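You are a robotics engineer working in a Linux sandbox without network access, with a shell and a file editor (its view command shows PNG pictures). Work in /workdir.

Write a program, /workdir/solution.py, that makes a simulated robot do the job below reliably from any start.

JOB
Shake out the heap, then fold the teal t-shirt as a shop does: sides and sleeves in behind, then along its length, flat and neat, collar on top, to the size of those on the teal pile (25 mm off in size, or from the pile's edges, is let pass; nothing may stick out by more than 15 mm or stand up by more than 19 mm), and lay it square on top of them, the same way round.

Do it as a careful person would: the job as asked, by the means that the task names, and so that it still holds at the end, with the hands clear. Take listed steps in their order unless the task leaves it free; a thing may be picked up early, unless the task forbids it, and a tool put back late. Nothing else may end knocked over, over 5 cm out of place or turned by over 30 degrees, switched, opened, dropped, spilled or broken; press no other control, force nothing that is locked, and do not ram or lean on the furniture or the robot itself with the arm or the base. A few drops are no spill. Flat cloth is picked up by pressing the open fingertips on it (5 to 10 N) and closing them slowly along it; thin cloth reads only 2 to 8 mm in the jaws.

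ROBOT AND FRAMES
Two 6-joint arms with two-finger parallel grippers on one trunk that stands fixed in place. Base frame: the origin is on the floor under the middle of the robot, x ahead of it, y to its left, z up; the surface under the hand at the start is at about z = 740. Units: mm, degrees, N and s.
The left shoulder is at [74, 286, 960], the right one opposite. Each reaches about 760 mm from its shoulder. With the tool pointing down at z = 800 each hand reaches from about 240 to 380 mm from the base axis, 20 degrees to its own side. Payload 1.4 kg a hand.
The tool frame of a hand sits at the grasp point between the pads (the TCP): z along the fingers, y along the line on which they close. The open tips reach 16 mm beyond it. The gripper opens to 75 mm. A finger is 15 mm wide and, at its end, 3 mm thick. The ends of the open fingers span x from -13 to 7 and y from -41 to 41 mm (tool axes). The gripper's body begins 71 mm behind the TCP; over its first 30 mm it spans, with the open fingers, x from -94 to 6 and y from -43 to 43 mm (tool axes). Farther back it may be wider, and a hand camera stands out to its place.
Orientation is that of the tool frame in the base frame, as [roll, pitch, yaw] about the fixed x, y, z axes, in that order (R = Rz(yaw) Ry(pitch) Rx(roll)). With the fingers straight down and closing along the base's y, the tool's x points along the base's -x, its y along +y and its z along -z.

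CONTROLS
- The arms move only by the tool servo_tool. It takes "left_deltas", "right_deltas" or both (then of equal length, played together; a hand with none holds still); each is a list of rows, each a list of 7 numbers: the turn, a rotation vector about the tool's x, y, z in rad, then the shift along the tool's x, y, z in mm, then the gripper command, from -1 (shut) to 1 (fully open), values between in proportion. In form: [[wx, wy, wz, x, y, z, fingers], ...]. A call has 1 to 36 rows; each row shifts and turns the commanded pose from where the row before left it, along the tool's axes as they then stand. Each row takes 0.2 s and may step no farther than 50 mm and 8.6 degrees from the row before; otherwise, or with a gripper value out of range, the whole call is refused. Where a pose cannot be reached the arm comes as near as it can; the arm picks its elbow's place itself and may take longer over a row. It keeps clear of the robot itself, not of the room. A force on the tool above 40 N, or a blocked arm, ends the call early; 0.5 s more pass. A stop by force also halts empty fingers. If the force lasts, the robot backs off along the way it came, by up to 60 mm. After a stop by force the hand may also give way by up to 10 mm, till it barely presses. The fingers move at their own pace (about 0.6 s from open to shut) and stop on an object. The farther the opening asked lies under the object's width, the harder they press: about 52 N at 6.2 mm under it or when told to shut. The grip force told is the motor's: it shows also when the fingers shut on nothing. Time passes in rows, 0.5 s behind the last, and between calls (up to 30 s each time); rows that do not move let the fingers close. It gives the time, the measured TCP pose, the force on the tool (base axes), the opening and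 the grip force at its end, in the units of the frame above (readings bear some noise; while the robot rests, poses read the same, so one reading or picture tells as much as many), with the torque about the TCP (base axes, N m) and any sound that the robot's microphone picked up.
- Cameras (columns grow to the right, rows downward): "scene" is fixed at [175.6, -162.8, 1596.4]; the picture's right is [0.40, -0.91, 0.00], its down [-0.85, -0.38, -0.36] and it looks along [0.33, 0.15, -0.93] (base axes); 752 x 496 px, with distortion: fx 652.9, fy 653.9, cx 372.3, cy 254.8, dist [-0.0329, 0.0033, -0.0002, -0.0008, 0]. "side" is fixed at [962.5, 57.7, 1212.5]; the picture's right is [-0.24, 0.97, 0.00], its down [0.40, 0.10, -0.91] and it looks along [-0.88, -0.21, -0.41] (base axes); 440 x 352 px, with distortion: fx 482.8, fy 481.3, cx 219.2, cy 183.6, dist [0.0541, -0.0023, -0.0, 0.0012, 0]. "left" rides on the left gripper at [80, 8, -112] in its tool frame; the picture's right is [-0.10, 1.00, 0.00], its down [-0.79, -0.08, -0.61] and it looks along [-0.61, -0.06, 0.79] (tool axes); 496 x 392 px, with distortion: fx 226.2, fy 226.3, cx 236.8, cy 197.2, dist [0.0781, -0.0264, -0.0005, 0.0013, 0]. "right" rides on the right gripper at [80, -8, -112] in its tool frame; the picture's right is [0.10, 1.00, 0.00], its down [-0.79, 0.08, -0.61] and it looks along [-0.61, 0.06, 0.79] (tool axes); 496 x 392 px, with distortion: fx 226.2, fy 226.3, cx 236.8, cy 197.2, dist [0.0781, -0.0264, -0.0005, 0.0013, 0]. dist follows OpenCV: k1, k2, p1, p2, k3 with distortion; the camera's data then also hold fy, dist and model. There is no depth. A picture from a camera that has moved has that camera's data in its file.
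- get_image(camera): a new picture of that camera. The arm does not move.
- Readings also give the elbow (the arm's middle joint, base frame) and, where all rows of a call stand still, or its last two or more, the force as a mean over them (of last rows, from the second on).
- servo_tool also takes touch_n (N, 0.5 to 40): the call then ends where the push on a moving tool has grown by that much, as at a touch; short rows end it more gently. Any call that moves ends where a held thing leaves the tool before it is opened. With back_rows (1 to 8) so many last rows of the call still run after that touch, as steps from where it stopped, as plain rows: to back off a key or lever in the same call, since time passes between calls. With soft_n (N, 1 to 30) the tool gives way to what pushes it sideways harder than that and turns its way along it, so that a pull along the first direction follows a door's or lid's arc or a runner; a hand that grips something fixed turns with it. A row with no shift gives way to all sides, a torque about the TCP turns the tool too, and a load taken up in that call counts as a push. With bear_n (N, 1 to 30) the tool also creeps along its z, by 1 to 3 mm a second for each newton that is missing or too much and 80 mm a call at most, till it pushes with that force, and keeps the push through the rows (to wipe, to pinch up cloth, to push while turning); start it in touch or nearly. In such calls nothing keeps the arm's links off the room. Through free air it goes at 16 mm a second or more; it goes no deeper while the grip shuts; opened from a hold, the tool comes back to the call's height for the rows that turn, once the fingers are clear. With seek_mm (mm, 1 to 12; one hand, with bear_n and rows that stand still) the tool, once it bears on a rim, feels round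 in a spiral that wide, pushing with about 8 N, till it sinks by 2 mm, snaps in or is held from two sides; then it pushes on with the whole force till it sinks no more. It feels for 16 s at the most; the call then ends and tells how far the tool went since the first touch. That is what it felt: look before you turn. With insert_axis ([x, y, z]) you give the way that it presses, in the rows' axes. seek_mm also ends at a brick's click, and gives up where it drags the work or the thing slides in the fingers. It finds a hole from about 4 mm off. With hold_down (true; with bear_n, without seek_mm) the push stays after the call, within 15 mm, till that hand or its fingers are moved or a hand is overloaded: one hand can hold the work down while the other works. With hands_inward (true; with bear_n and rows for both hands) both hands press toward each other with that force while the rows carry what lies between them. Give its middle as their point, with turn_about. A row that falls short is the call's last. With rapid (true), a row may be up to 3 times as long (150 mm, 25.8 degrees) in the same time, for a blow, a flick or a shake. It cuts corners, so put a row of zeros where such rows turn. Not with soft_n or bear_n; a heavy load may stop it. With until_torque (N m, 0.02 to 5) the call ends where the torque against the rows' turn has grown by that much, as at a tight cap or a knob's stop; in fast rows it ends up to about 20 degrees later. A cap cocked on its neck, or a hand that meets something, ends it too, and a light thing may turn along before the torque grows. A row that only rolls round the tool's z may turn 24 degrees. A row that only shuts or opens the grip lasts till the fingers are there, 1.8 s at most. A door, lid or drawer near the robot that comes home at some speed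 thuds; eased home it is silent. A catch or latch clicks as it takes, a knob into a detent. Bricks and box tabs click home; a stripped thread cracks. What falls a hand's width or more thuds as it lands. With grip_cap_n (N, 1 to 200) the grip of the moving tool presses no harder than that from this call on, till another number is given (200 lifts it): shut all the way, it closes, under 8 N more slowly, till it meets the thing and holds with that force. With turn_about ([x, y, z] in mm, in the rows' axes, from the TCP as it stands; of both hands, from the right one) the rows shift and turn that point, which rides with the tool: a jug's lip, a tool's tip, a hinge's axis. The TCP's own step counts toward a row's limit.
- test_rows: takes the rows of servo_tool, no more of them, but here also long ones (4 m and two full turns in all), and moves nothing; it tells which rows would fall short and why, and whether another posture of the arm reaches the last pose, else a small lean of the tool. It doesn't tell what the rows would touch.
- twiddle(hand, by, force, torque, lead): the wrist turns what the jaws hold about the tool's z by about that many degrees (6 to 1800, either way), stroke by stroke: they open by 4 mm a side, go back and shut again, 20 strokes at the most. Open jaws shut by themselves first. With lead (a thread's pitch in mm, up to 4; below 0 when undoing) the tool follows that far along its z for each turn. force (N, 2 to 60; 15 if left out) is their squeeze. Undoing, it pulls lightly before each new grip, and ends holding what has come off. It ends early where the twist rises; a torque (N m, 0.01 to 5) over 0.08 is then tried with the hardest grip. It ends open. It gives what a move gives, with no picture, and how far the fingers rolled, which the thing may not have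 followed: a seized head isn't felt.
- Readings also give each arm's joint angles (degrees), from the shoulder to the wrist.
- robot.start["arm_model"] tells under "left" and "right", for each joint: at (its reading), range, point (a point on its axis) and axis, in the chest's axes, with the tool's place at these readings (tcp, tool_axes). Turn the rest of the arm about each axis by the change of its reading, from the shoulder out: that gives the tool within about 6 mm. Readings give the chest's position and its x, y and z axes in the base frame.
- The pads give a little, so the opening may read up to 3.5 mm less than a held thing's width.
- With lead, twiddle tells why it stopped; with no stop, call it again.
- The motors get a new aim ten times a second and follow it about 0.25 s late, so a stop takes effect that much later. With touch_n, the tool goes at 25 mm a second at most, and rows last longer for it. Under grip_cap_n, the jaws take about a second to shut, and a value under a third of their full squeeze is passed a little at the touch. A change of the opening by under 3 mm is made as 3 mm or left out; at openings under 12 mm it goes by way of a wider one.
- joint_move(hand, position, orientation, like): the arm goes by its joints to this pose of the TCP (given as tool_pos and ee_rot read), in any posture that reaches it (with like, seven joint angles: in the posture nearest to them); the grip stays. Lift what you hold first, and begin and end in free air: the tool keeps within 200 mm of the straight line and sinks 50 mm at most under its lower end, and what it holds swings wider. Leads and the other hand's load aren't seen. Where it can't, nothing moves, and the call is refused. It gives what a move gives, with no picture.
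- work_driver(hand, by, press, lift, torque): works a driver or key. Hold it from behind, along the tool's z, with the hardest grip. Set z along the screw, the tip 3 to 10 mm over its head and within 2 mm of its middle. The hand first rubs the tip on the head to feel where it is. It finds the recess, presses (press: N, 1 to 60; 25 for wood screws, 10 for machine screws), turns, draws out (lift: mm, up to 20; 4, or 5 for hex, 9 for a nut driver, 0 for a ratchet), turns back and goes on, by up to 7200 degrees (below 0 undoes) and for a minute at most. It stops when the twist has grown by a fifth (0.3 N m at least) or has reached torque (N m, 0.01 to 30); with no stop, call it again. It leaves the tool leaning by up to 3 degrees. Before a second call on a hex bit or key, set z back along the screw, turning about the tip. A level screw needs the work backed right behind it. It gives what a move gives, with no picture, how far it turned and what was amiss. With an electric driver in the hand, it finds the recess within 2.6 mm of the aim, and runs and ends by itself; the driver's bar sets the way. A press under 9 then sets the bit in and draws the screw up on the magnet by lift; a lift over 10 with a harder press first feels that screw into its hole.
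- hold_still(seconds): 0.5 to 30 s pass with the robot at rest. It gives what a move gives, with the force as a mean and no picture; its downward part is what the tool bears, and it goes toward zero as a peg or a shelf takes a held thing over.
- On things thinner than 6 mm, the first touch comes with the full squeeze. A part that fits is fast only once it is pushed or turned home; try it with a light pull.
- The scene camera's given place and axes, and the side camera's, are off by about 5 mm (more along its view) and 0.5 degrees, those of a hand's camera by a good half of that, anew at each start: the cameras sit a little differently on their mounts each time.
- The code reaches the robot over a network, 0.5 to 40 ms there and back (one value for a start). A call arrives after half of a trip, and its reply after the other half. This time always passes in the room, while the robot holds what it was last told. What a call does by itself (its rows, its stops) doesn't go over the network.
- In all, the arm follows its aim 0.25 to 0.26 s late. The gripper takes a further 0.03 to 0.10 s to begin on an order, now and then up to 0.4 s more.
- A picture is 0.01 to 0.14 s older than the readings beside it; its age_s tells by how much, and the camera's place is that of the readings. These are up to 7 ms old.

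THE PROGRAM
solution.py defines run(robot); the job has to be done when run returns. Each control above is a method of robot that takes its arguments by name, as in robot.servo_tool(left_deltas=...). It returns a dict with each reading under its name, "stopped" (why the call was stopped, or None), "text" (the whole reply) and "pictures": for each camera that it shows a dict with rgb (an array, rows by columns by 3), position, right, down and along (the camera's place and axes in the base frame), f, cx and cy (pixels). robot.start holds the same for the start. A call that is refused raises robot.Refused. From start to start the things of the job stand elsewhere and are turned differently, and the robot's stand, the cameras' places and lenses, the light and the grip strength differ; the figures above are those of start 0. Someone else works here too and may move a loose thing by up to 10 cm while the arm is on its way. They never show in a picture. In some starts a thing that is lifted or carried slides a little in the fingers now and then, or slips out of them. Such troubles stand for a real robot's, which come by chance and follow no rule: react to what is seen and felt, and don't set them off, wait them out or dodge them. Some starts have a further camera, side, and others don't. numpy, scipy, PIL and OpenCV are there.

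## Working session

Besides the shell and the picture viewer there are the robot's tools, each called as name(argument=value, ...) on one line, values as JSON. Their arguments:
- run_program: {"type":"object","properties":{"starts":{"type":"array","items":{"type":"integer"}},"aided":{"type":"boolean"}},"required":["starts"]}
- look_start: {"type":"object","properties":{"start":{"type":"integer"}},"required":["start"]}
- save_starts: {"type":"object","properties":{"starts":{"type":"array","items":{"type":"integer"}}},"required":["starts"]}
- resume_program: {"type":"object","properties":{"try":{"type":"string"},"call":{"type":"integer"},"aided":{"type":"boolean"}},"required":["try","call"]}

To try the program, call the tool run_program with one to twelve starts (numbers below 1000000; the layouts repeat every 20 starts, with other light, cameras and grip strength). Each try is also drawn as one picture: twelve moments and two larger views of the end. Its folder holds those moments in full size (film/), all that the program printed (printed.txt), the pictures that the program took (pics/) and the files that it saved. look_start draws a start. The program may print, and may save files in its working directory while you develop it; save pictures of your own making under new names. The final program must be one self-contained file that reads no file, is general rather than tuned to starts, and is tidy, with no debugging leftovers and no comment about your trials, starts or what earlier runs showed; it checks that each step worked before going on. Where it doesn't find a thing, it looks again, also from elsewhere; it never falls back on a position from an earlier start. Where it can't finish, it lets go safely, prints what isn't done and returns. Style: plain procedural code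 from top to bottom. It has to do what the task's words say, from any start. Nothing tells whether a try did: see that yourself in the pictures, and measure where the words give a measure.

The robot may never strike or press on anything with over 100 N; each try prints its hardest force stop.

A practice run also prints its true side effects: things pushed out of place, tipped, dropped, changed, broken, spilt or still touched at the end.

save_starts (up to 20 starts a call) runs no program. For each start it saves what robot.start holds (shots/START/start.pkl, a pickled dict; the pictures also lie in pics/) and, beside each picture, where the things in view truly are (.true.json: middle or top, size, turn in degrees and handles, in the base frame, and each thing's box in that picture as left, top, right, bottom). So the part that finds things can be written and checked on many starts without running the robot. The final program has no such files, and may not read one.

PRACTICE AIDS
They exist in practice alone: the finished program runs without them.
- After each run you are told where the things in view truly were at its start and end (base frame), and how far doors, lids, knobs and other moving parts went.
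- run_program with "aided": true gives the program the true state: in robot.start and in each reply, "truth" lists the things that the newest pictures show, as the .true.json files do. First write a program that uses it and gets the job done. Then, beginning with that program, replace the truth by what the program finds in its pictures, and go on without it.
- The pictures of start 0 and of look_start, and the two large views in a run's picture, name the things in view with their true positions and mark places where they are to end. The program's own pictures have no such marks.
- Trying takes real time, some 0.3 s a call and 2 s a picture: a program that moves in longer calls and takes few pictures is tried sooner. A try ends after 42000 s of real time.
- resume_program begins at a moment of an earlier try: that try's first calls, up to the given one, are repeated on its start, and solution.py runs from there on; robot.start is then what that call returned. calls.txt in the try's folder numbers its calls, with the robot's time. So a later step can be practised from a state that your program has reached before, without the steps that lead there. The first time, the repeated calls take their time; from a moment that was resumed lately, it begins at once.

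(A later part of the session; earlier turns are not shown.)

```bash
cd /workdir && cat w/parts/d_shirt.py | head -520
```

```text
from c_hands import *
# ---------------------------------------------------------------- finding the shirt

# The shirt's own frame starts in the middle of its hem; x runs across it, and the collar lies towards -y.
HALF_OUTLINE = -np.array([(231, 0), (238, 395), (283, 377), (357, 482), (323, 532), (213, 607),
                          (93, 657), (78, 673), (50, 658), (20, 652)], float)
OUTLINE = np.vstack([HALF_OUTLINE, HALF_OUTLINE[::-1] * (-1, 1), HALF_OUTLINE[:1]])
CUFF = HALF_OUTLINE[3]   # the near sleeve's outermost tip
FOLD = 139.0   # from the middle to a side fold
SHOULDER, NECK, COLLAR = -637.0, -652.0, -673.0   # where the shirt ends: at a side fold, in the middle, and at most
BOTH_LAYERS = (2.7, 2.45, 2.45)   # the jaws read more than this when they hold front and back together


def largest_patch(field):
    labels, count = ndimage.label(ndimage.binary_opening(field > 0.5, iterations=2))
    sizes = np.bincount(labels.ravel())[1:]
    if not count or sizes.max() * CELL ** 2 < 1500:
        raise Trouble("the shirt is not in sight")
    return ndimage.binary_fill_holes(ndimage.binary_dilation(labels == 1 + sizes.argmax(), iterations=3, mask=field > 0.5))


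def cloth_on_table(pictures, z=TABLE_Z + 3):
    """A map that is 1 on the shirt, 0 on the bare table and nan where neither is seen; and the shirt's cells."""
    field = chart(pictures, "cloth", z, past_pile=True)
    field = np.where(ndimage.binary_opening(np.isnan(field), iterations=3), np.nan, np.nan_to_num(field))   # thin shadows
    shirt = largest_patch(field)
    return np.where(shirt, np.fmax(field, ndimage.binary_erosion(shirt, iterations=2)), field), shirt


def heap_on_table():
    """The cells that the shirt covers in every view, so that its height adds nothing to its outline."""
    pictures = look()
    views = [in_picture(picture, "cloth", MAP_XY, TABLE_Z + 6) for picture in pictures]
    views.append(np.where(np.abs(MAP_XY[..., 1] + 40) < 240,
                          in_picture(take_picture("scene"), "cloth", MAP_XY, TABLE_Z + 6), np.nan))
    return largest_patch(np.where(inside(MAP_XY, world["board"], BOARD_SIZE, -10), 0, np.fmin.reduce(views)))


def outermost_tip(shirt, origin):
    """The shirt's tip that is farthest from origin: where to pinch it, and the way that it points."""
    points = MAP_XY[shirt]
    tip = points[np.linalg.norm(points - origin, axis=1).argmax()]
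    direction = bearing(tip - points[np.linalg.norm(points - tip, axis=1) < 60].mean(0))
    tip = points[np.linalg.norm(points - tip, axis=1) < 25].mean(0)
    return tip, direction


def piece(wanted, outline=OUTLINE):
    points, normals = beads(outline, 8)
    keep = wanted(*points.T)
    return points[keep], normals[keep]


# Pieces of the outline on the side that is nearer to the robot.
HEM_PIECE = piece(lambda x, y: (x < 20) & (y > -220))
SHOULDER_PIECE = piece(lambda x, y: (x < 85) & (y < -590))
NECK_PIECE = piece(lambda x, y: (x > -120) & (y < -610))
# The chest with one sleeve, by how it is turned when the shirt is laid out from the other sleeve and the hem.
CHEST_PIECES = {-46: piece(lambda x, y: (x < 90) & (y < -300)), -134: piece(lambda x, y: (x > -90) & (y < -300))}
# The collar's end of the shirt once its sides are folded in.
CHEST_END = tuple(map(np.vstack, zip(piece(lambda x, y: (np.abs(x) < FOLD) & (y < -600)),
                                     beads(np.array([(-FOLD, -450), (-FOLD, SHOULDER)]), 8),
                                     beads(np.array([(FOLD, SHOULDER), (FOLD, -450)]), 8))))
# The hands' ways over the second fold: a share of their distance from it, a step towards the hem, and a height.
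# The sleeve goes first, and so low that it rolls over as a whole; lifted high, its free corner would flop back.
PAGE_TURN = {"left": ((-1, 0, 8), (-0.9, 0, 25), (-0.45, 0, 58), (0.2, 0, 72), (0.75, 0, 50), (1, 0, 20)),
             "right": ((-1, 0, 8), (-0.84, 8, 40), (-0.58, 25, 55), (-0.29, 40, 60),
                       (0, 45, 70), (0.34, 42, 100), (0.64, 28, 100), (0.9, 6, 66), (1.04, -3, 27))}
LEEWAY = 25.0   # how far the folded shirt may be off the pile's size and edges
PAST_HEM = 33.0   # how far beyond the hem the shoulders are laid
ABOVE_CREASE = 99.0   # how far the print's orange bars then are from the crease
# Side by side the hands lean inward; to reach far, they also tip ahead: heading inward, lean and roll.
UPRIGHT, TIPPED = (90, 27, 0), (42, 43, -57)


def fit(field, outline, pose, tolerance=5):
    """Settles a piece of the outline on the map; gives its pose and the share of it that fits."""
    pose, off = settle(field, *outline, pose)
    borne = inside(placed(outline[0], pose), world["table"], TABLE_SIZE, 10)
    return pose, np.mean(borne & (np.abs(off) < tolerance)) / max(borne.mean(), 0.7)


def search(field, outline, turns, tolerance=5):
    poses = best_poses(slopes_of(field, tolerance + 1), *outline, turns)
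    return max((fit(field, outline, pose, tolerance) for pose in poses[:5]), key=lambda found: found[1])


def traced(shirt, pose, wanted):
    """A piece of the outline that the shirt has now, in the frame of pose."""
    rim = max(cv2.findContours(shirt.astype(np.uint8), cv2.RETR_EXTERNAL, cv2.CHAIN_APPROX_NONE)[0], key=len)
    rim = ndimage.gaussian_filter1d(MAP_ORIGIN + CELL * rim[:, 0, ::-1], 2, axis=0, mode="wrap")
    return piece(wanted, local(rim[::3], pose))


def follow(field, outline, pose):
    """Finds a traced outline again, near the pose where it should be now."""
    seen, share = search(field, outline, pose[2] + np.arange(-15, 16, 3), 8)
    print("follow", pose, seen, share)
    return seen if share > 0.35 and np.linalg.norm(seen - pose) < 120 else pose


def edge_at(field, pose, start, end, reach=45):
    """How far the cloth's edge lies outside of a line in the frame of pose; outside is on the line's right."""
    points, normals = beads(np.array([start, end], float), 8)
    off = edge_offsets(lambda p: on_map(field, p), placed(points, pose), turned(normals, pose[2]), reach, 0.3)
    if np.isfinite(off).mean() < 0.3:
        raise Trouble("an edge of the shirt is not where it should be")
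    return np.nanmedian(off)


def shows_print(pictures, pose):
    chest = placed(np.mgrid[-70:71:5, -530:-420:5].reshape(2, -1).T, pose)
    share = np.mean(on_map(chart(pictures, "teal", TABLE_Z + 3), chest) < 0.4)
    print("print", share)
    return share > 0.025


# ---------------------------------------------------------------- room on the table

def on_table(points, margin):
    return inside(points, world["table"], TABLE_SIZE, margin).all()


def choose_bed():
    """Where the shirt is to lie once its sides are folded: collar to the right, on the table and in reach."""
    return np.array([445.0, max(y for y in range(100, 291, 5) if y == 100 or on_table((790, y), 0)), 0.0])


def make_room():
    """Slides the board to the right till it is clear of the bed, but well on the table and still in reach."""
    def effort(x):
        return max(reach("right", (x, y - BOARD_SIZE[1] / 2)), 570) + 0.3 * abs(x - world["home"][0])

    collar = world["bed"][1] + COLLAR
    y = collar - 55 - BOARD_SIZE[1] / 2
    x = min((x for x in range(250, 700, 5) if on_table((x, y), 90)), key=effort)
    move_board(np.array([x, y, 0.0]),
               lambda pose: placed(rectangle(*BOARD_SIZE), pose)[:, 1].max() < collar - 28 and pose[0] < x + 35)


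# ---------------------------------------------------------------- from a heap to a flat shirt

def across(direction, hand, spot):
    """The heading at which the jaws shut along a direction."""
    outward = bearing(spot - shoulder(hand)[:2]) / 2
    return outward + wrap(2 * (direction + 90 - outward)) / 2


def pinch_tip(hand, shirt, origin):
    spot, direction = outermost_tip(shirt, origin)
    pinch({hand: spot}, {hand: across(direction, hand, spot)}, least=(1.8, 1.4, 1.0), deeper=-10 * unit(direction))


def raised(hand, height):
    return at_height(tip_of(hand), max(tip_of(hand)[2], TABLE_Z + height))


def hold_up(middle, length, height, rolled=(0, 0)):
    """Raises the cloth between the hands, level and taut; gives its length."""
    carry({hand: [raised(hand, 90), (450, middle + SIDE[hand] * length / 2, TABLE_Z + height)] for hand in HANDS},
          dict.fromkeys(HANDS, 0), 60, 0.3, rolled=rolled)
    return pull_taut()


def take_heap():
    """Takes the shirt by its outermost tip, with the right hand if that reaches it; or back from the pile."""
    if world.pop("on pile", False):
        pinch({"right": placed((100, 0), world["pile"])}, {"right": -30}, firmness=0.3, level=PILE_Z)
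        carry({"right": [raised("right", 400)]}, firmness=0.1)
        return
    shirt = heap_on_table()
    middle = MAP_XY[shirt].mean(0)
    shirt &= np.minimum(reach("left", MAP_XY), reach("right", MAP_XY)) < 680
    shirt &= inside(MAP_XY, world["table"], TABLE_SIZE, 15) & (MAP_XY[..., 0] > 250)
    spot, _ = outermost_tip(shirt, middle)
    pinch_tip("right" if reach("right", spot) < max(650, reach("left", spot)) else "left", shirt, middle)


def hand_over():
    """The left hand trails the shirt to the right, where the right hand takes the same tip."""
    retire(["right"])
    carry({"left": [raised("left", 160), (420, 170, 1400), (420, 140, 1100), (420, -150, TABLE_Z + 50),
                    (420, -200, TABLE_Z + 15)]}, {"left": -45}, 60, 0.1)
    let_go(["left"])
    retire(["left"])
    pinch_tip("right", heap_on_table(), (420, 370))


def shake_out(middle):
    """Shakes the shirt from the right hand, and takes the trailing corner with the left; gives their distance."""
    for z in (1390, 1180):
        retire(["left"])
        carry({"right": [raised("right", 160), (400, -60, 1300), (380, -100, 1530)]}, {"right": 35}, 60, 0.1)
        shake(["right"], (-20, 105, -15))
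        carry({"right": [(390, -180, z + 100), (410, -330, z), (430, -450, z - 170)]}, {"right": -10}, 45, 0.1)
        trail = np.where(MAP_XY[..., 1] > -280, chart(peek("left", (405, -40)), "cloth", TABLE_Z + 3), 0)
        if (trail > 0.5).sum() * CELL ** 2 > 3000:
            pinch_tip("left", largest_patch(trail), (430, -640))
            return hold_up(middle, min(gap(), 630), 550)
    raise Trouble("the shirt does not hang down from the hand")


def lay_away(middle, length, start, far, height, lead=0.0):
    """Sweeps the shirt between the hands away over the table, so fast that what hangs down trails and lands flat.

    The hands stay level for the share of the way that lead gives, which keeps the lower edge from tucking under."""
    def first_in_reach(choices, z):
        x = next((x for x in choices if all(awkwardness(hand, np.array([x, lanes[hand], TABLE_Z + z]), 0, 0.3, roll=rolls[hand]) < 8
                                            for hand in HANDS)), choices[-1])
        print("lay", x, z, length)
        return x, TABLE_Z + z

    lanes = {hand: middle + SIDE[hand] * (length + 16) / 2 for hand in HANDS}
    ends = np.array([first_in_reach(range(290, 450, 10), start), first_in_reach(range(far, 700, -5), height)])
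    for shares, pace in (((0,), 40), ((0, 0, 0.17, 0.34, 0.51, 0.66, 0.78, 0.87, 0.93, 0.97, 1), 140)):
        way = ends[0] + np.c_[shares, np.interp(shares, (lead, 1), (0, 1))] * (ends[1] - ends[0])
        carry({hand: [(x, lanes[hand], z) for x, z in way] for hand in HANDS}, dict.fromkeys(HANDS, 0), pace, 0.3)


def take_shoulders():
    """Regrips till the hands hold a sleeve and the opposite corner, lays the chest out, and takes it by the shoulders."""
    middle = max(y for y in range(-200, 31, 5) if on_table((740, y + 375), 0))
    for attempt in range(10):
        if "right" not in holding:
            hand_over()
        length = shake_out(middle)
        print("diagonal", length)
        if length < 735:   # not yet a sleeve and the opposite corner
            let_go(["left" if length > 600 and attempt % 2 == 0 else "right"])
            continue
        shake(HANDS, (-130, 0, 0))
        lay_away(middle, length, 490, 725, 75)
        let_go(["right"])
        field, _ = cloth_on_table(peek("right", (410, middle - 130)))
        pose, share, turn = max(((*search(field, outline, range(turn - 15, turn + 16, 3), 14), turn)
                                 for turn, outline in CHEST_PIECES.items()), key=lambda found: found[1])
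        print("sleeve", pose, share)
        if share > 0.45 and abs(pose[2] - turn) < 12:
            let_go(["left"])
            retire(HANDS)
            neck, _ = fit(field, NECK_PIECE, pose)
            print("neck", neck, _, placed((FOLD, SHOULDER), neck) - placed((FOLD, SHOULDER), pose))
            seam = placed(np.linspace((-206, -595), (-115, -632), 10), pose)
            pinch({"left": seam[reach("left", seam).clip(635).argmin()], "right": placed((175, -607), neck)},
                  {"left": max(turn, -108), "right": turn + 154}, 0.35, 2, 22, (2.4, 2.4, 1), 8 * unit(turn + 90))
            return
    raise Trouble("the shirt would not open")


def take_one_side():
    """Shakes the shirt by its shoulders, so that front and back hang true, and takes the hem below the right hand."""
    middle = world["bed"][1] - 230
    width = hold_up(middle, 365, 690, (-70, -55))
    print("shoulders", width)
    shake(HANDS, (-110, 0, 0))
    devrun.snap()
    lay_away(middle, width, 645, 800, 250, 0.3)
    carry({"left": [(755, middle + 60, TABLE_Z + 110)], "right": [(775, min(middle - 300, -330), TABLE_Z + 160)]}, pace=50, firmness=0.3)
    let_go(["left"])
    retire(["left"])
    devrun.snap()
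    _, shirt = cloth_on_table(peek("left", (405, middle - 90)))
    corner = outermost(shirt, np.zeros(3), (-1, -1), (200, middle - 330), (560, middle))
    y = min(corner[1] + 92, middle - width / 2 + 90)
    edge = outermost(shirt, np.zeros(3), (-1, 0), (200, y - 8), (560, y + 8))
    print("corner", corner, edge, middle - width / 2)
    pinch({"left": edge + (22, 0)}, {"left": -12}, 0.35, 2, least=BOTH_LAYERS, deeper=(16, 0))
    spread_out((-65, 108))   # the right hand rolls the long way round, as the shirt has turned over since it took hold


# ---------------------------------------------------------------- folding

def spread_out(rolled):
    """Lifts the shirt by the two ends of a side's fold line, so that this side drops, and lays it out with that on top."""
    middle = world["bed"][1] + SHOULDER / 2
    length = hold_up(middle, 565, 580, rolled)
    print("side", length)
    shake(HANDS, (-110, 0, 0))
    devrun.snap()
    lay_away(middle, length, 540, 795, 45)
    devrun.snap()
    let_go(HANDS)
    retire(HANDS)


def outermost(shirt, pose, way, low, high):
    """The shirt's last point in one direction, within a box; all in the frame of pose."""
    points = local(MAP_XY[shirt], pose)
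    points = points[((points > low) & (points < high)).all(1)]
    if not len(points):
        raise Trouble("the shirt does not lie spread out")
    return points[points @ way > (points @ way).max() - 4].mean(0)


def find_flat_shirt():
    """Maps the spread shirt; gives its pose as the hem and as the near shoulder show it, and whether it lies face up."""
    pictures = look()
    field, shirt = cloth_on_table(pictures)
    (hem, hem_share), (top, top_share) = (search(field, outline, range(-21, 22, 3)) for outline in (HEM_PIECE, SHOULDER_PIECE))
    print("inspect", hem, hem_share, top, top_share)
    if min(hem_share, top_share) < 0.55 or np.linalg.norm(placed((0, NECK), top) - placed((0, NECK), hem)) > 90:
        raise Trouble("the shirt does not lie flat")
    return field, shirt, hem, top, shows_print(pictures, top)


def hem_corner(shirt, hem):
    return outermost(shirt, hem, (-1, 1), (-300, -150), (0, 50))


def fold_first_side():
    """Sees to it that the shirt lies on its face, with the far side folded in; gives what is seen of it."""
    field, shirt, hem, top, face_up = find_flat_shirt()
    if face_up:
        edge = outermost(shirt, hem, (0, 1), (-FOLD - 40, -100), (-FOLD - 25, 50))[1]
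        pinch({"left": placed((-FOLD + 4, edge - 22), hem), "right": placed((-FOLD - 10, SHOULDER + 20), top)},
              {hand: top[2] - 90 * SIDE[hand] for hand in HANDS}, 0.35, 2, 25, BOTH_LAYERS)
        spread_out((-65, -65))
        field, shirt, hem, top, face_up = find_flat_shirt()
    if face_up:
        raise Trouble("the shirt does not lie on its face")
    return field, shirt, hem, top


def fold_second_side():
    """Turns the near side and its sleeve over like a page, about a line parallel to the first fold."""
    field, shirt, hem, top = fold_first_side()
    body = np.array([*hem[:2], bearing(hem[:2] - placed((0, NECK), top)) - 90])
    far = [(FOLD + 10 + edge_at(field, body, (FOLD + 10, y - 60), (FOLD + 10, y + 60)), y) for y in (-100, -500)]
    cuff = placed(outermost(shirt, body, (-1, 0), (-450, -560), (0, -400)), body)
    print("fold", far, "slack", placed(CUFF, body) - cuff, body)
    if np.linalg.norm(placed(CUFF, body) - cuff) > 48:
        raise Trouble("the first side is not folded in neatly")
    far = placed(far, body)
    strip = moved(np.array([*far[0], bearing(far[0] - far[1]) - 90]), (-FOLD - 15, 100))   # folds and pinches take up 15 mm
    pinch({"left": placed(hem_corner(shirt, hem) + (-2, -14), hem), "right": cuff + (10, -20)},
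          {"left": hem[2] - 90, "right": top[2] + 102}, 0.1)
    drawn = strip - (0, 0, np.degrees(max(0, placed((0, -500), strip)[0] - 660) / 500))
    print("strip", strip, drawn)
    arcs = {}
    for hand in HANDS:
        radius, y = local(tip_of(hand, read=True)[:2], strip) + (FOLD, 2 * SIDE[hand])
        arcs[hand] = [at_height(placed((-share * radius - FOLD, y + aside), drawn), TABLE_Z + z) for share, aside, z in PAGE_TURN[hand]]
    carry({hand: arc[:1] for hand, arc in arcs.items()}, pace=20)
    carry({"right": arcs["right"][1:-5]}, {"right": strip[2] + 20}, 30, 3, rolled=(0, -60))
    devrun.snap(("side", "scene"))
    carry({hand: arc[-5:] for hand, arc in arcs.items()}, {"left": strip[2], "right": strip[2] - 15}, 35, 3, rolled=(-90, -90))
    holding.clear()
    shift(dict.fromkeys(HANDS, (0, 0, 0)), grip=0.1)
    carry({"left": [tip_of("left") + (45, 0, z) for z in (0, 180)], "right": [tip_of("right") + (25, 0, z) for z in (12, 180)]},
          pace=25, firmness=0.3)
    retire(HANDS)


def side_edges(field, pose, y, span=30):
    """Where the two side folds are, around y in the frame of pose."""
    return (-FOLD - edge_at(field, pose, (-FOLD, y + span), (-FOLD, y - span)),
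            FOLD + edge_at(field, pose, (FOLD, y - span), (FOLD, y + span)))


def boxed(shirt, turns):
    """The pose of the smallest rectangle round the cloth, in the middle of its end towards +y."""
    turn = min(turns, key=lambda turn: np.ptp(turned(MAP_XY[shirt], -turn), axis=0).prod())
    x, y = turned(MAP_XY[shirt], -turn).T
    return np.array([*turned(((x.min() + x.max()) / 2, y.max()), turn), turn])


def near_edge(y):
    """Where the table begins, at this distance to the side."""
    return next(x for x in range(100, 600) if on_table((x, y), 0))


def swing_round():
    """Swings the collar end towards the robot, as far as the table goes, so that both hands reach the shoulders."""
    field, shirt = cloth_on_table(look(), TABLE_Z + 5)
    poses = [centred(field, boxed(shirt, range(-20, 21)), (-100, -500))]
    print("widths", [np.ptp(side_edges(field, poses[0], y)) for y in (-60, -300, -550)])
    while len(poses) < 20:
        pose = pivoted(poses[-1], (0, -160), poses[-1][2] - 4)
        corner = placed((-FOLD, SHOULDER), pose)
        if corner[0] < 238 or not on_table(corner, 0):
            break
        poses.append(pose)
    # The hem is to stay on the table, but the left hand cannot reach under the right arm.
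    room = TABLE_SIZE[1] / 2 - local(placed((-FOLD, 0), poses[-1]), world["table"])[1]
    leftward = max(min(room, 0), -150 - placed((-FOLD, SHOULDER), poses[-1])[1])
    print("swing", poses[-1], leftward)
    slide("right", (-105, -500), poses + np.linspace(0, (0, leftward, 0), len(poses)), 30, -0.2)


def centred(field, pose, stations):
    """A pose set midway between the side folds, as they lie at two places along the shirt."""
    low, high = (placed((np.mean(side_edges(field, pose, y)), y), pose) for y in stations)
    return moved(np.array([*high, wrap(bearing(low - high) - 90)]), (0, -stations[1]))


def find_strip(field):
    """The shirt's pose as its chest and as its lower half show it, once its sides are folded in."""
    pose, share = search(field, CHEST_END, range(-78, -17, 3), 8)
    print("end", pose, share)
    if share < 0.5:
        raise Trouble("the sides are not folded in neatly")
    chest = centred(field, pose, (-450, -590))
    return chest, centred(field, centred(field, chest, (-330, -480)), (-150, -330))


def find_print(pictures, hem, z=TABLE_Z):
    """How far the print's orange bars are from the crease, and their slant; None unless both are in view."""
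    devrun.keep(pictures)
    grid = np.moveaxis(np.mgrid[-100:101:2, -330:-50], 0, -1)
    orange = on_map(chart(pictures, "wood", z + 25), placed(grid, hem)) > 0.5
    labels, _ = ndimage.label(ndimage.binary_closing(orange, np.ones((3, 13))))
    bars = labels == 1 + np.bincount(labels.ravel(), minlength=2)[1:].argmax()
    x, y = grid[np.arange(len(grid)), bars.argmax(1)][bars.any(1)].T
    if 48 < len(x) < 72:
        slant, y = np.polyfit(x[5:-10] - x.mean(), y[5:-10], 1)
        with suppress(Trouble):
            return 80 + edge_at(chart(pictures, "teal", z + 12), hem, (-110, y - 80), (110, y - 80), 60), slant


def fold_length():
    """Rolls the chest over onto the hem's half, so low that the sleeves cannot drop out.

    The arms are too short for one stroke: half way they press down and draw the whole shirt round and nearer."""
    def tip(hand, pose, y, z, outward=0):
        return at_height(placed((lanes[hand] - outward * SIDE[hand], y + leads[hand]), pose), TABLE_Z + z)

    def headings(style, pose):
        return {hand: pose[2] + 90 - style[0] * SIDE[hand] for hand in HANDS}

    def go(style, *steps):
        carry({hand: [tip(hand, *step) for step in steps] for hand in HANDS}, headings(style, steps[-1][0]), 28,
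              lean=style[1], rolled=style[2:] * 2)
        devrun.snap(("side", "scene"))

    def middle():
        return np.mean([tip_of(hand, read=True)[:2] for hand in HANDS], axis=0)

    def farthest(last, z, most):
        for y in np.arange(last, SHOULDER + 200, -5):
            if all(awkwardness(hand, tip(hand, hem, y, z), headings(TIPPED, hem)[hand], 1, *TIPPED[1:]) < most for hand in HANDS):
                break
        return y

    def draw(poses, y):
        go(TIPPED, (hem, y, -10))
        held = local(middle(), hem)
        go(UPRIGHT, *[(pose, y, -9, 2.5 * step) for step, pose in enumerate(poses)])   # leaning wrists give way inward
        ease_off(HANDS)
        picture = take_picture("scene")
        devrun.keep([picture])
        seen = follow(in_picture(picture, "cloth", MAP_XY, TABLE_Z + 10), outline, moved(np.r_[middle(), -90], -held))
        return np.r_[seen[:2], bearing(seen[:2] - middle()) - bearing(-held)]

    field, shirt = cloth_on_table(look(), TABLE_Z + 9)
    chest, hem = find_strip(field)
    outline = traced(shirt, hem, lambda x, y: y > -200)
    lane = np.ptp(side_edges(field, chest, -590)) / 2 - 25
    lanes, leads = {hand: -SIDE[hand] * lane for hand in HANDS}, dict.fromkeys(HANDS, 0)
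    ends = {hand: SHOULDER - edge_at(field, chest, (x - 8, SHOULDER), (x + 8, SHOULDER)) for hand, x in lanes.items()}
    print("lane", lane, ends, chest, hem)
    pinch({hand: tip(hand, chest, ends[hand] + 11 + 2 * SIDE[hand], 0)[:2] for hand in HANDS}, headings(UPRIGHT, chest),
          0.2, 3, UPRIGHT[1], (1.75, 1.5, 1), 5 * unit(chest[2] + 90))
    lanes = {hand: local(tip_of(hand, read=True)[:2], chest)[0] for hand in HANDS}
    y = farthest(-320, -10, 5)
    go(UPRIGHT, (chest, SHOULDER + 35, 30), (chest, SHOULDER + 75, 58))
    go(TIPPED, (chest, SHOULDER + 140, 62), (hem, y, 62))
    pivot = (-40, -100)
    spare = placed(pivot, hem)[0] - pivot[1] + (SHOULDER + y) / 2 - max(near_edge(0) - 55, 155)
    drawn = moved(hem, (0, spare / unit(hem[2])[1]))
    hem = draw([pivoted(drawn, pivot, turn) for turn in np.linspace(hem[2], -92, 7)], y)
    print("stroke", lanes, y, drawn, hem)
    y = -40
    go(TIPPED, (hem, local(middle(), hem)[1] + 10, 54), (hem, -170, 70), (hem, -110, 85), (hem, y, 108))
    for gain in (1.5, 2):   # the crease moves half as far as the hands
        distance, slant = find_print([take_picture("scene")], hem) or (ABOVE_CREASE + (y + 30 - PAST_HEM) / 2, 0)
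        print("overlap", y, distance, np.degrees(slant))
        leads = {hand: leads[hand] + SIDE[hand] * np.clip(0.55 * slant * lane, -12, 12) for hand in HANDS}
        y = farthest(y + 30 + max(0, gain * (ABOVE_CREASE - distance)), 27, 10) - 30
        go(TIPPED, (hem, y, 120))
    print("overlap", y, leads)
    go(TIPPED, (hem, y + 20, 70, -4), (hem, y + 30, 27, -4))
    print("overlap", find_print([take_picture("scene")], hem))
    let_go(HANDS)
    retire(HANDS)


def find_packet(pictures):
    """The folded shirt's pose, in the middle of its crease and with x towards the collar; its width there; its outline."""
    field, shirt = cloth_on_table(pictures, TABLE_Z + 12)
    pose = centred(field, boxed(shirt, range(50, 131)), (-60, -280))
    pose = moved(pose, (0, edge_at(field, pose, (100, 0), (-100, 0))))
    packet = pose - (0, 0, 90)
    sides = np.array([side_edges(field, pose, y, 12) for y in range(-30, -300, -20)])
    distance, _ = find_print(pictures, moved(packet, (250, 0)) - (0, 0, 90)) or (0, 0)
    print("packet", packet, distance, _, sides.T.round().astype(int).tolist())
    if (np.ptp(sides, axis=0).max() > 28 or np.ptp(sides) > PILE_SIZE[1] + LEEWAY + 3
            or np.median(np.ptp(sides, axis=1)) < PILE_SIZE[1] - LEEWAY or abs(distance + 4 - ABOVE_CREASE) > LEEWAY):
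        raise Trouble("the shirt is not folded neatly to the size of the pile")
    return packet, np.ptp(sides[0]), traced(shirt, packet, lambda x, y: x > 30)


def scoop(packet, width):
    """Slips a finger of each hand under the folded shirt, from the sides and near the crease, and grips it there.

    Gives where each hand holds it, in its own frame, and at what height that hand felt the table."""
    spots = {hand: placed((35, SIDE[hand] * (width / 2 + 12)), packet) for hand in HANDS}
    hover(spots, {hand: packet[2] - 60 * SIDE[hand] for hand in HANDS}, 0.2, 0.5, 63, 90, 40)
    shift(dict.fromkeys(HANDS, (0, 0, -37)), rows=3)
    grips = {hand: np.array([35, SIDE[hand] * width / 2, TABLE_Z - 16 + (measured(hand) - aim[hand][0])[2]]) for hand in HANDS}
    steer(grips, packet, [(0, 12, 17), (2, -16, 17)], pace=10)
    for hand in HANDS:   # a finger that has jammed on the table is raised a little
        grips[hand][2] += 5 * (np.linalg.norm(measured(hand) - aim[hand][0]) > 20)
    steer(grips, packet, [(2, -16, 17), (5, -44, 17)], pace=10)
    shift(dict.fromkeys(HANDS, (0, 0, 0)), grip=-1)
    holding.update(HANDS)
    for hand in HANDS:
        grips[hand][:2] = local(tip_of(hand, read=True)[:2], packet) + (-6, 14 * SIDE[hand])
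    print("grips", grips)
    return grips
```

```bash
cd /workdir && sed -n 520,700p w/parts/d_shirt.py
```

```text
def steer(grips, pose, steps, pace=25, heading=60, lean=63):
    """Moves the hands to their grips on a folded shirt at this pose, and by steps ahead, outward and up from there."""
    paths = {hand: [grip + np.multiply(step, (1, SIDE[hand], 1)) for step in steps] for hand, grip in grips.items()}
    carry({hand: [at_height(placed(point[:2], pose), point[2]) for point in path] for hand, path in paths.items()},
          {hand: pose[2] - heading * SIDE[hand] for hand in grips}, pace, 0.5, lean=lean)
    devrun.snap(("side", "scene"))


def release(grips, pose, height, heading=60, lean=63):
    """Draws the lower fingers out from under the folded shirt, each while the other hand keeps it in place."""
    def draw_out(hand):
        holding.discard(hand)
        shift({hand: (0, 0, 0)}, grip=-0.2)
        steer({hand: grips[hand]}, pose, [(-8, 55, height + 8), (8, 68, height + 60)], 25, heading, lean)

    draw_out("right")
    shift({"right": (0, 0, 0)}, grip=-1)
    steer({"right": grips["right"]}, pose, [(5, -15, height + 55), (5, -15, height - 2)], 30, heading, min(lean, 45))
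    draw_out("left")
    steer({"right": grips["right"]}, pose, [(5, -15, height + 60)], 30, heading, min(lean, 45))
    steer(grips, np.array([380, pose[1], 0]), [(0, 90, 280)], 60, heading, 30)
    retire(HANDS)


def push_away():
    """Slides the folded shirt to the back of the table, so that the board fits in before it."""
    packet, width, _ = find_packet(look())
    if abs(packet[1]) > 55 or abs(packet[2]) > 7:
        centre = placed((120, 0), packet)
        lever = np.clip(125 ** 2 * np.radians(packet[2]) * centre[1] / (centre[1] ** 2 + 100), -100, 60)
        slide("left" if centre[1] > 0 else "right", (160 + lever, 0), np.linspace(packet, (packet[0], 0, 0), 3), 0, 1)
        packet, width, _ = find_packet(look())
    goal = moved(packet, (min(636, near_edge(0) + TABLE_SIZE[0] - 345) - packet[0], 0))
    if goal[0] - packet[0] > 35:
        grips = scoop(packet, width)
        steer(grips, packet, [(0, 0, 6)], 12)
        steer(grips, goal, [(0, 0, 6)])
        release(grips, goal, 0)


def fetch_board(packet):
    """Pushes the board round the folded shirt's corner till it lies before the crease."""
    def in_line(pose):
        return pose[1] > packet[1] - 450 and placed(rectangle(*BOARD_SIZE), pose)[2, 0] < packet[0] - 5

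    goal = moved(packet * (1, 1, 0), (-BOARD_SIZE[0] / 2 - 22, -3))
    move_board(moved(goal, (-25, -300)), in_line)
    move_board(goal)


def draw_onto_pile(packet, width):
    """Draws the folded shirt onto the pile, crease first; over a low way it would drag the pile's top shirt along."""
    end = moved(world["pile"], (-PILE_SIZE[0] / 2 - 9, 0)) + (0, 0, 1)   # the hands lag by 9 mm
    grips = scoop(packet, width)
    steer(grips, packet, [(0, 0, 40), (-25, 2, 100)], 20)
    world["on pile"] = True
    steer(grips, end, [(307, 2, 200), (227, 2, 250)])
    steer(grips, end, [(157, 2, 255)], 25, 65, 55)
    steer(grips, end, [(87, 2, 175), (35, 2, 112)], 25, 70, 30)
    steer(grips, end, [(12, 2, 90), (0, 2, 62)], 20, 70, 30)
    release(grips, end, 52, 70, 30)


def stack():
    """Brings the board before the folded shirt, and the shirt onto the pile."""
    pictures = look()
    find_board(pictures)
    packet, width, outline = find_packet(pictures)
    fetch_board(packet)
    pictures = look()
    find_board(pictures)
    draw_onto_pile(follow(cloth_on_table(pictures, TABLE_Z + 12)[0], outline, packet), width)


def pat_flat():
    """Pats the shirt down on the pile with open fingers, the two hands always on opposite spots."""
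    pile = moved(world["pile"], (-20, 0))
    pairs = [{hand: placed(np.multiply(spot, SIDE[hand]), pile) for hand in HANDS}
             for spot in ((-108, 118), (-108, 45), (0, 100), (108, 45), (108, 118), (0, 125))]
    hover(pairs[0], {hand: pile[2] - UPRIGHT[0] * SIDE[hand] for hand in HANDS}, 1, 1, UPRIGHT[1], height=112)
    for spots in pairs:
        devrun.judge()
        carry({hand: [at_height(spots[hand], PILE_Z + z) for z in (65, -2, -2, 65)] for hand in HANDS}, pace=40, lean=UPRIGHT[1])
    retire(HANDS)


def check_pile():
    """Checks that all cloth lies within the pile's edges, with the print on top and the right way round."""
    pictures = look()
    cloth = local(MAP_XY[largest_patch(chart(pictures, "cloth", PILE_Z + 10))], world["pile"])
    beyond = np.r_[cloth.max(0), -cloth.min(0)] - np.tile(PILE_SIZE, 2) / 2
    distance, _ = find_print(pictures, moved(world["pile"], (64, 0)) - (0, 0, 90), PILE_Z) or (0, 0)
    print("pile", beyond, distance, _)
    devrun.judge()
    if beyond.max() > LEEWAY or abs(distance - ABOVE_CREASE) > LEEWAY:
        raise Trouble("the shirt does not lie square on the pile")


def put_board_back():
    """Slides the board to where it stood; if the pile has slipped on it, the two share the difference."""
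    move_board(moved(world["home"], -local(world["pile"][:2], world["board"]) / 2))
    devrun.judge()


# ---------------------------------------------------------------- the job

def clear_hands():
    """Takes empty hands out of the way, then lowers what is held onto the table and lets go of it."""
    def withdraw(hands):
        for step in (let_go, retire, set_anew):
            for hand in hands:
                with suppress(Trouble, robot.Refused):
                    step([hand])

    withdraw([hand for hand in HANDS if hand not in holding])
    with suppress(Trouble, robot.Refused):
        if any(tip_of(hand)[2] > TABLE_Z + 140 for hand in holding):
            carry({hand: [(470, -50 + 160 * SIDE[hand] * (len(holding) - 1), TABLE_Z + 110)] for hand in holding},
                  dict.fromkeys(holding, 0), 60, 0.1, rolled=(0, 0))
    withdraw(sorted(holding))


def attempt(*steps):
    """Takes the steps in turn; tells whether all of them worked."""
    for step in steps:
        try:
            adrift.update(HANDS)   # many small steps add up to a few mm
            step()
            devrun.mark(step.__name__)
        except (Trouble, robot.Refused) as trouble:
            print(f"{step.__name__}: {trouble}")
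            clear_hands()
            return False
    return True


def insist(step, times=2):
    return any(attempt(step) for _ in range(times))


def wake(machine):
    """Takes the robot over and brings its hands to where they rest."""
    global robot
    robot = machine
    readings.update(robot.start)
    for hand in HANDS:
        aim[hand] = [measured(hand), None, -1.0]
        adopt_measured(hand)
    with suppress(Trouble, robot.Refused):
        go_to_rest(HANDS, {hand: joints_for(hand, at_height(aim[hand][0], max(aim[hand][0][2], 1000)), aim[hand][1])
                           for hand in HANDS})


def fold_and_stack():
    """One go at the whole job, from the shirt as it lies; tells whether it is seen to be done."""
    if not (attempt(make_room, take_heap, take_shoulders, take_one_side, fold_second_side, swing_round, fold_length)
            and insist(push_away) and insist(stack)):
        return False
    attempt(pat_flat)
    return insist(check_pile)


def run(robot):
    wake(robot)
    if not insist(find_bearings, 3):
        print("Not done: the shirt is untouched, as the table and the pile were not found.")
        return
    world["home"], world["bed"] = world["board"], choose_bed()
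    if not any(fold_and_stack() for _ in range(6)):
        print("Not done: the shirt does not lie neatly folded on the pile.")
    if not insist(put_board_back):
        print("Not done: the pile is not back in its place.")
```

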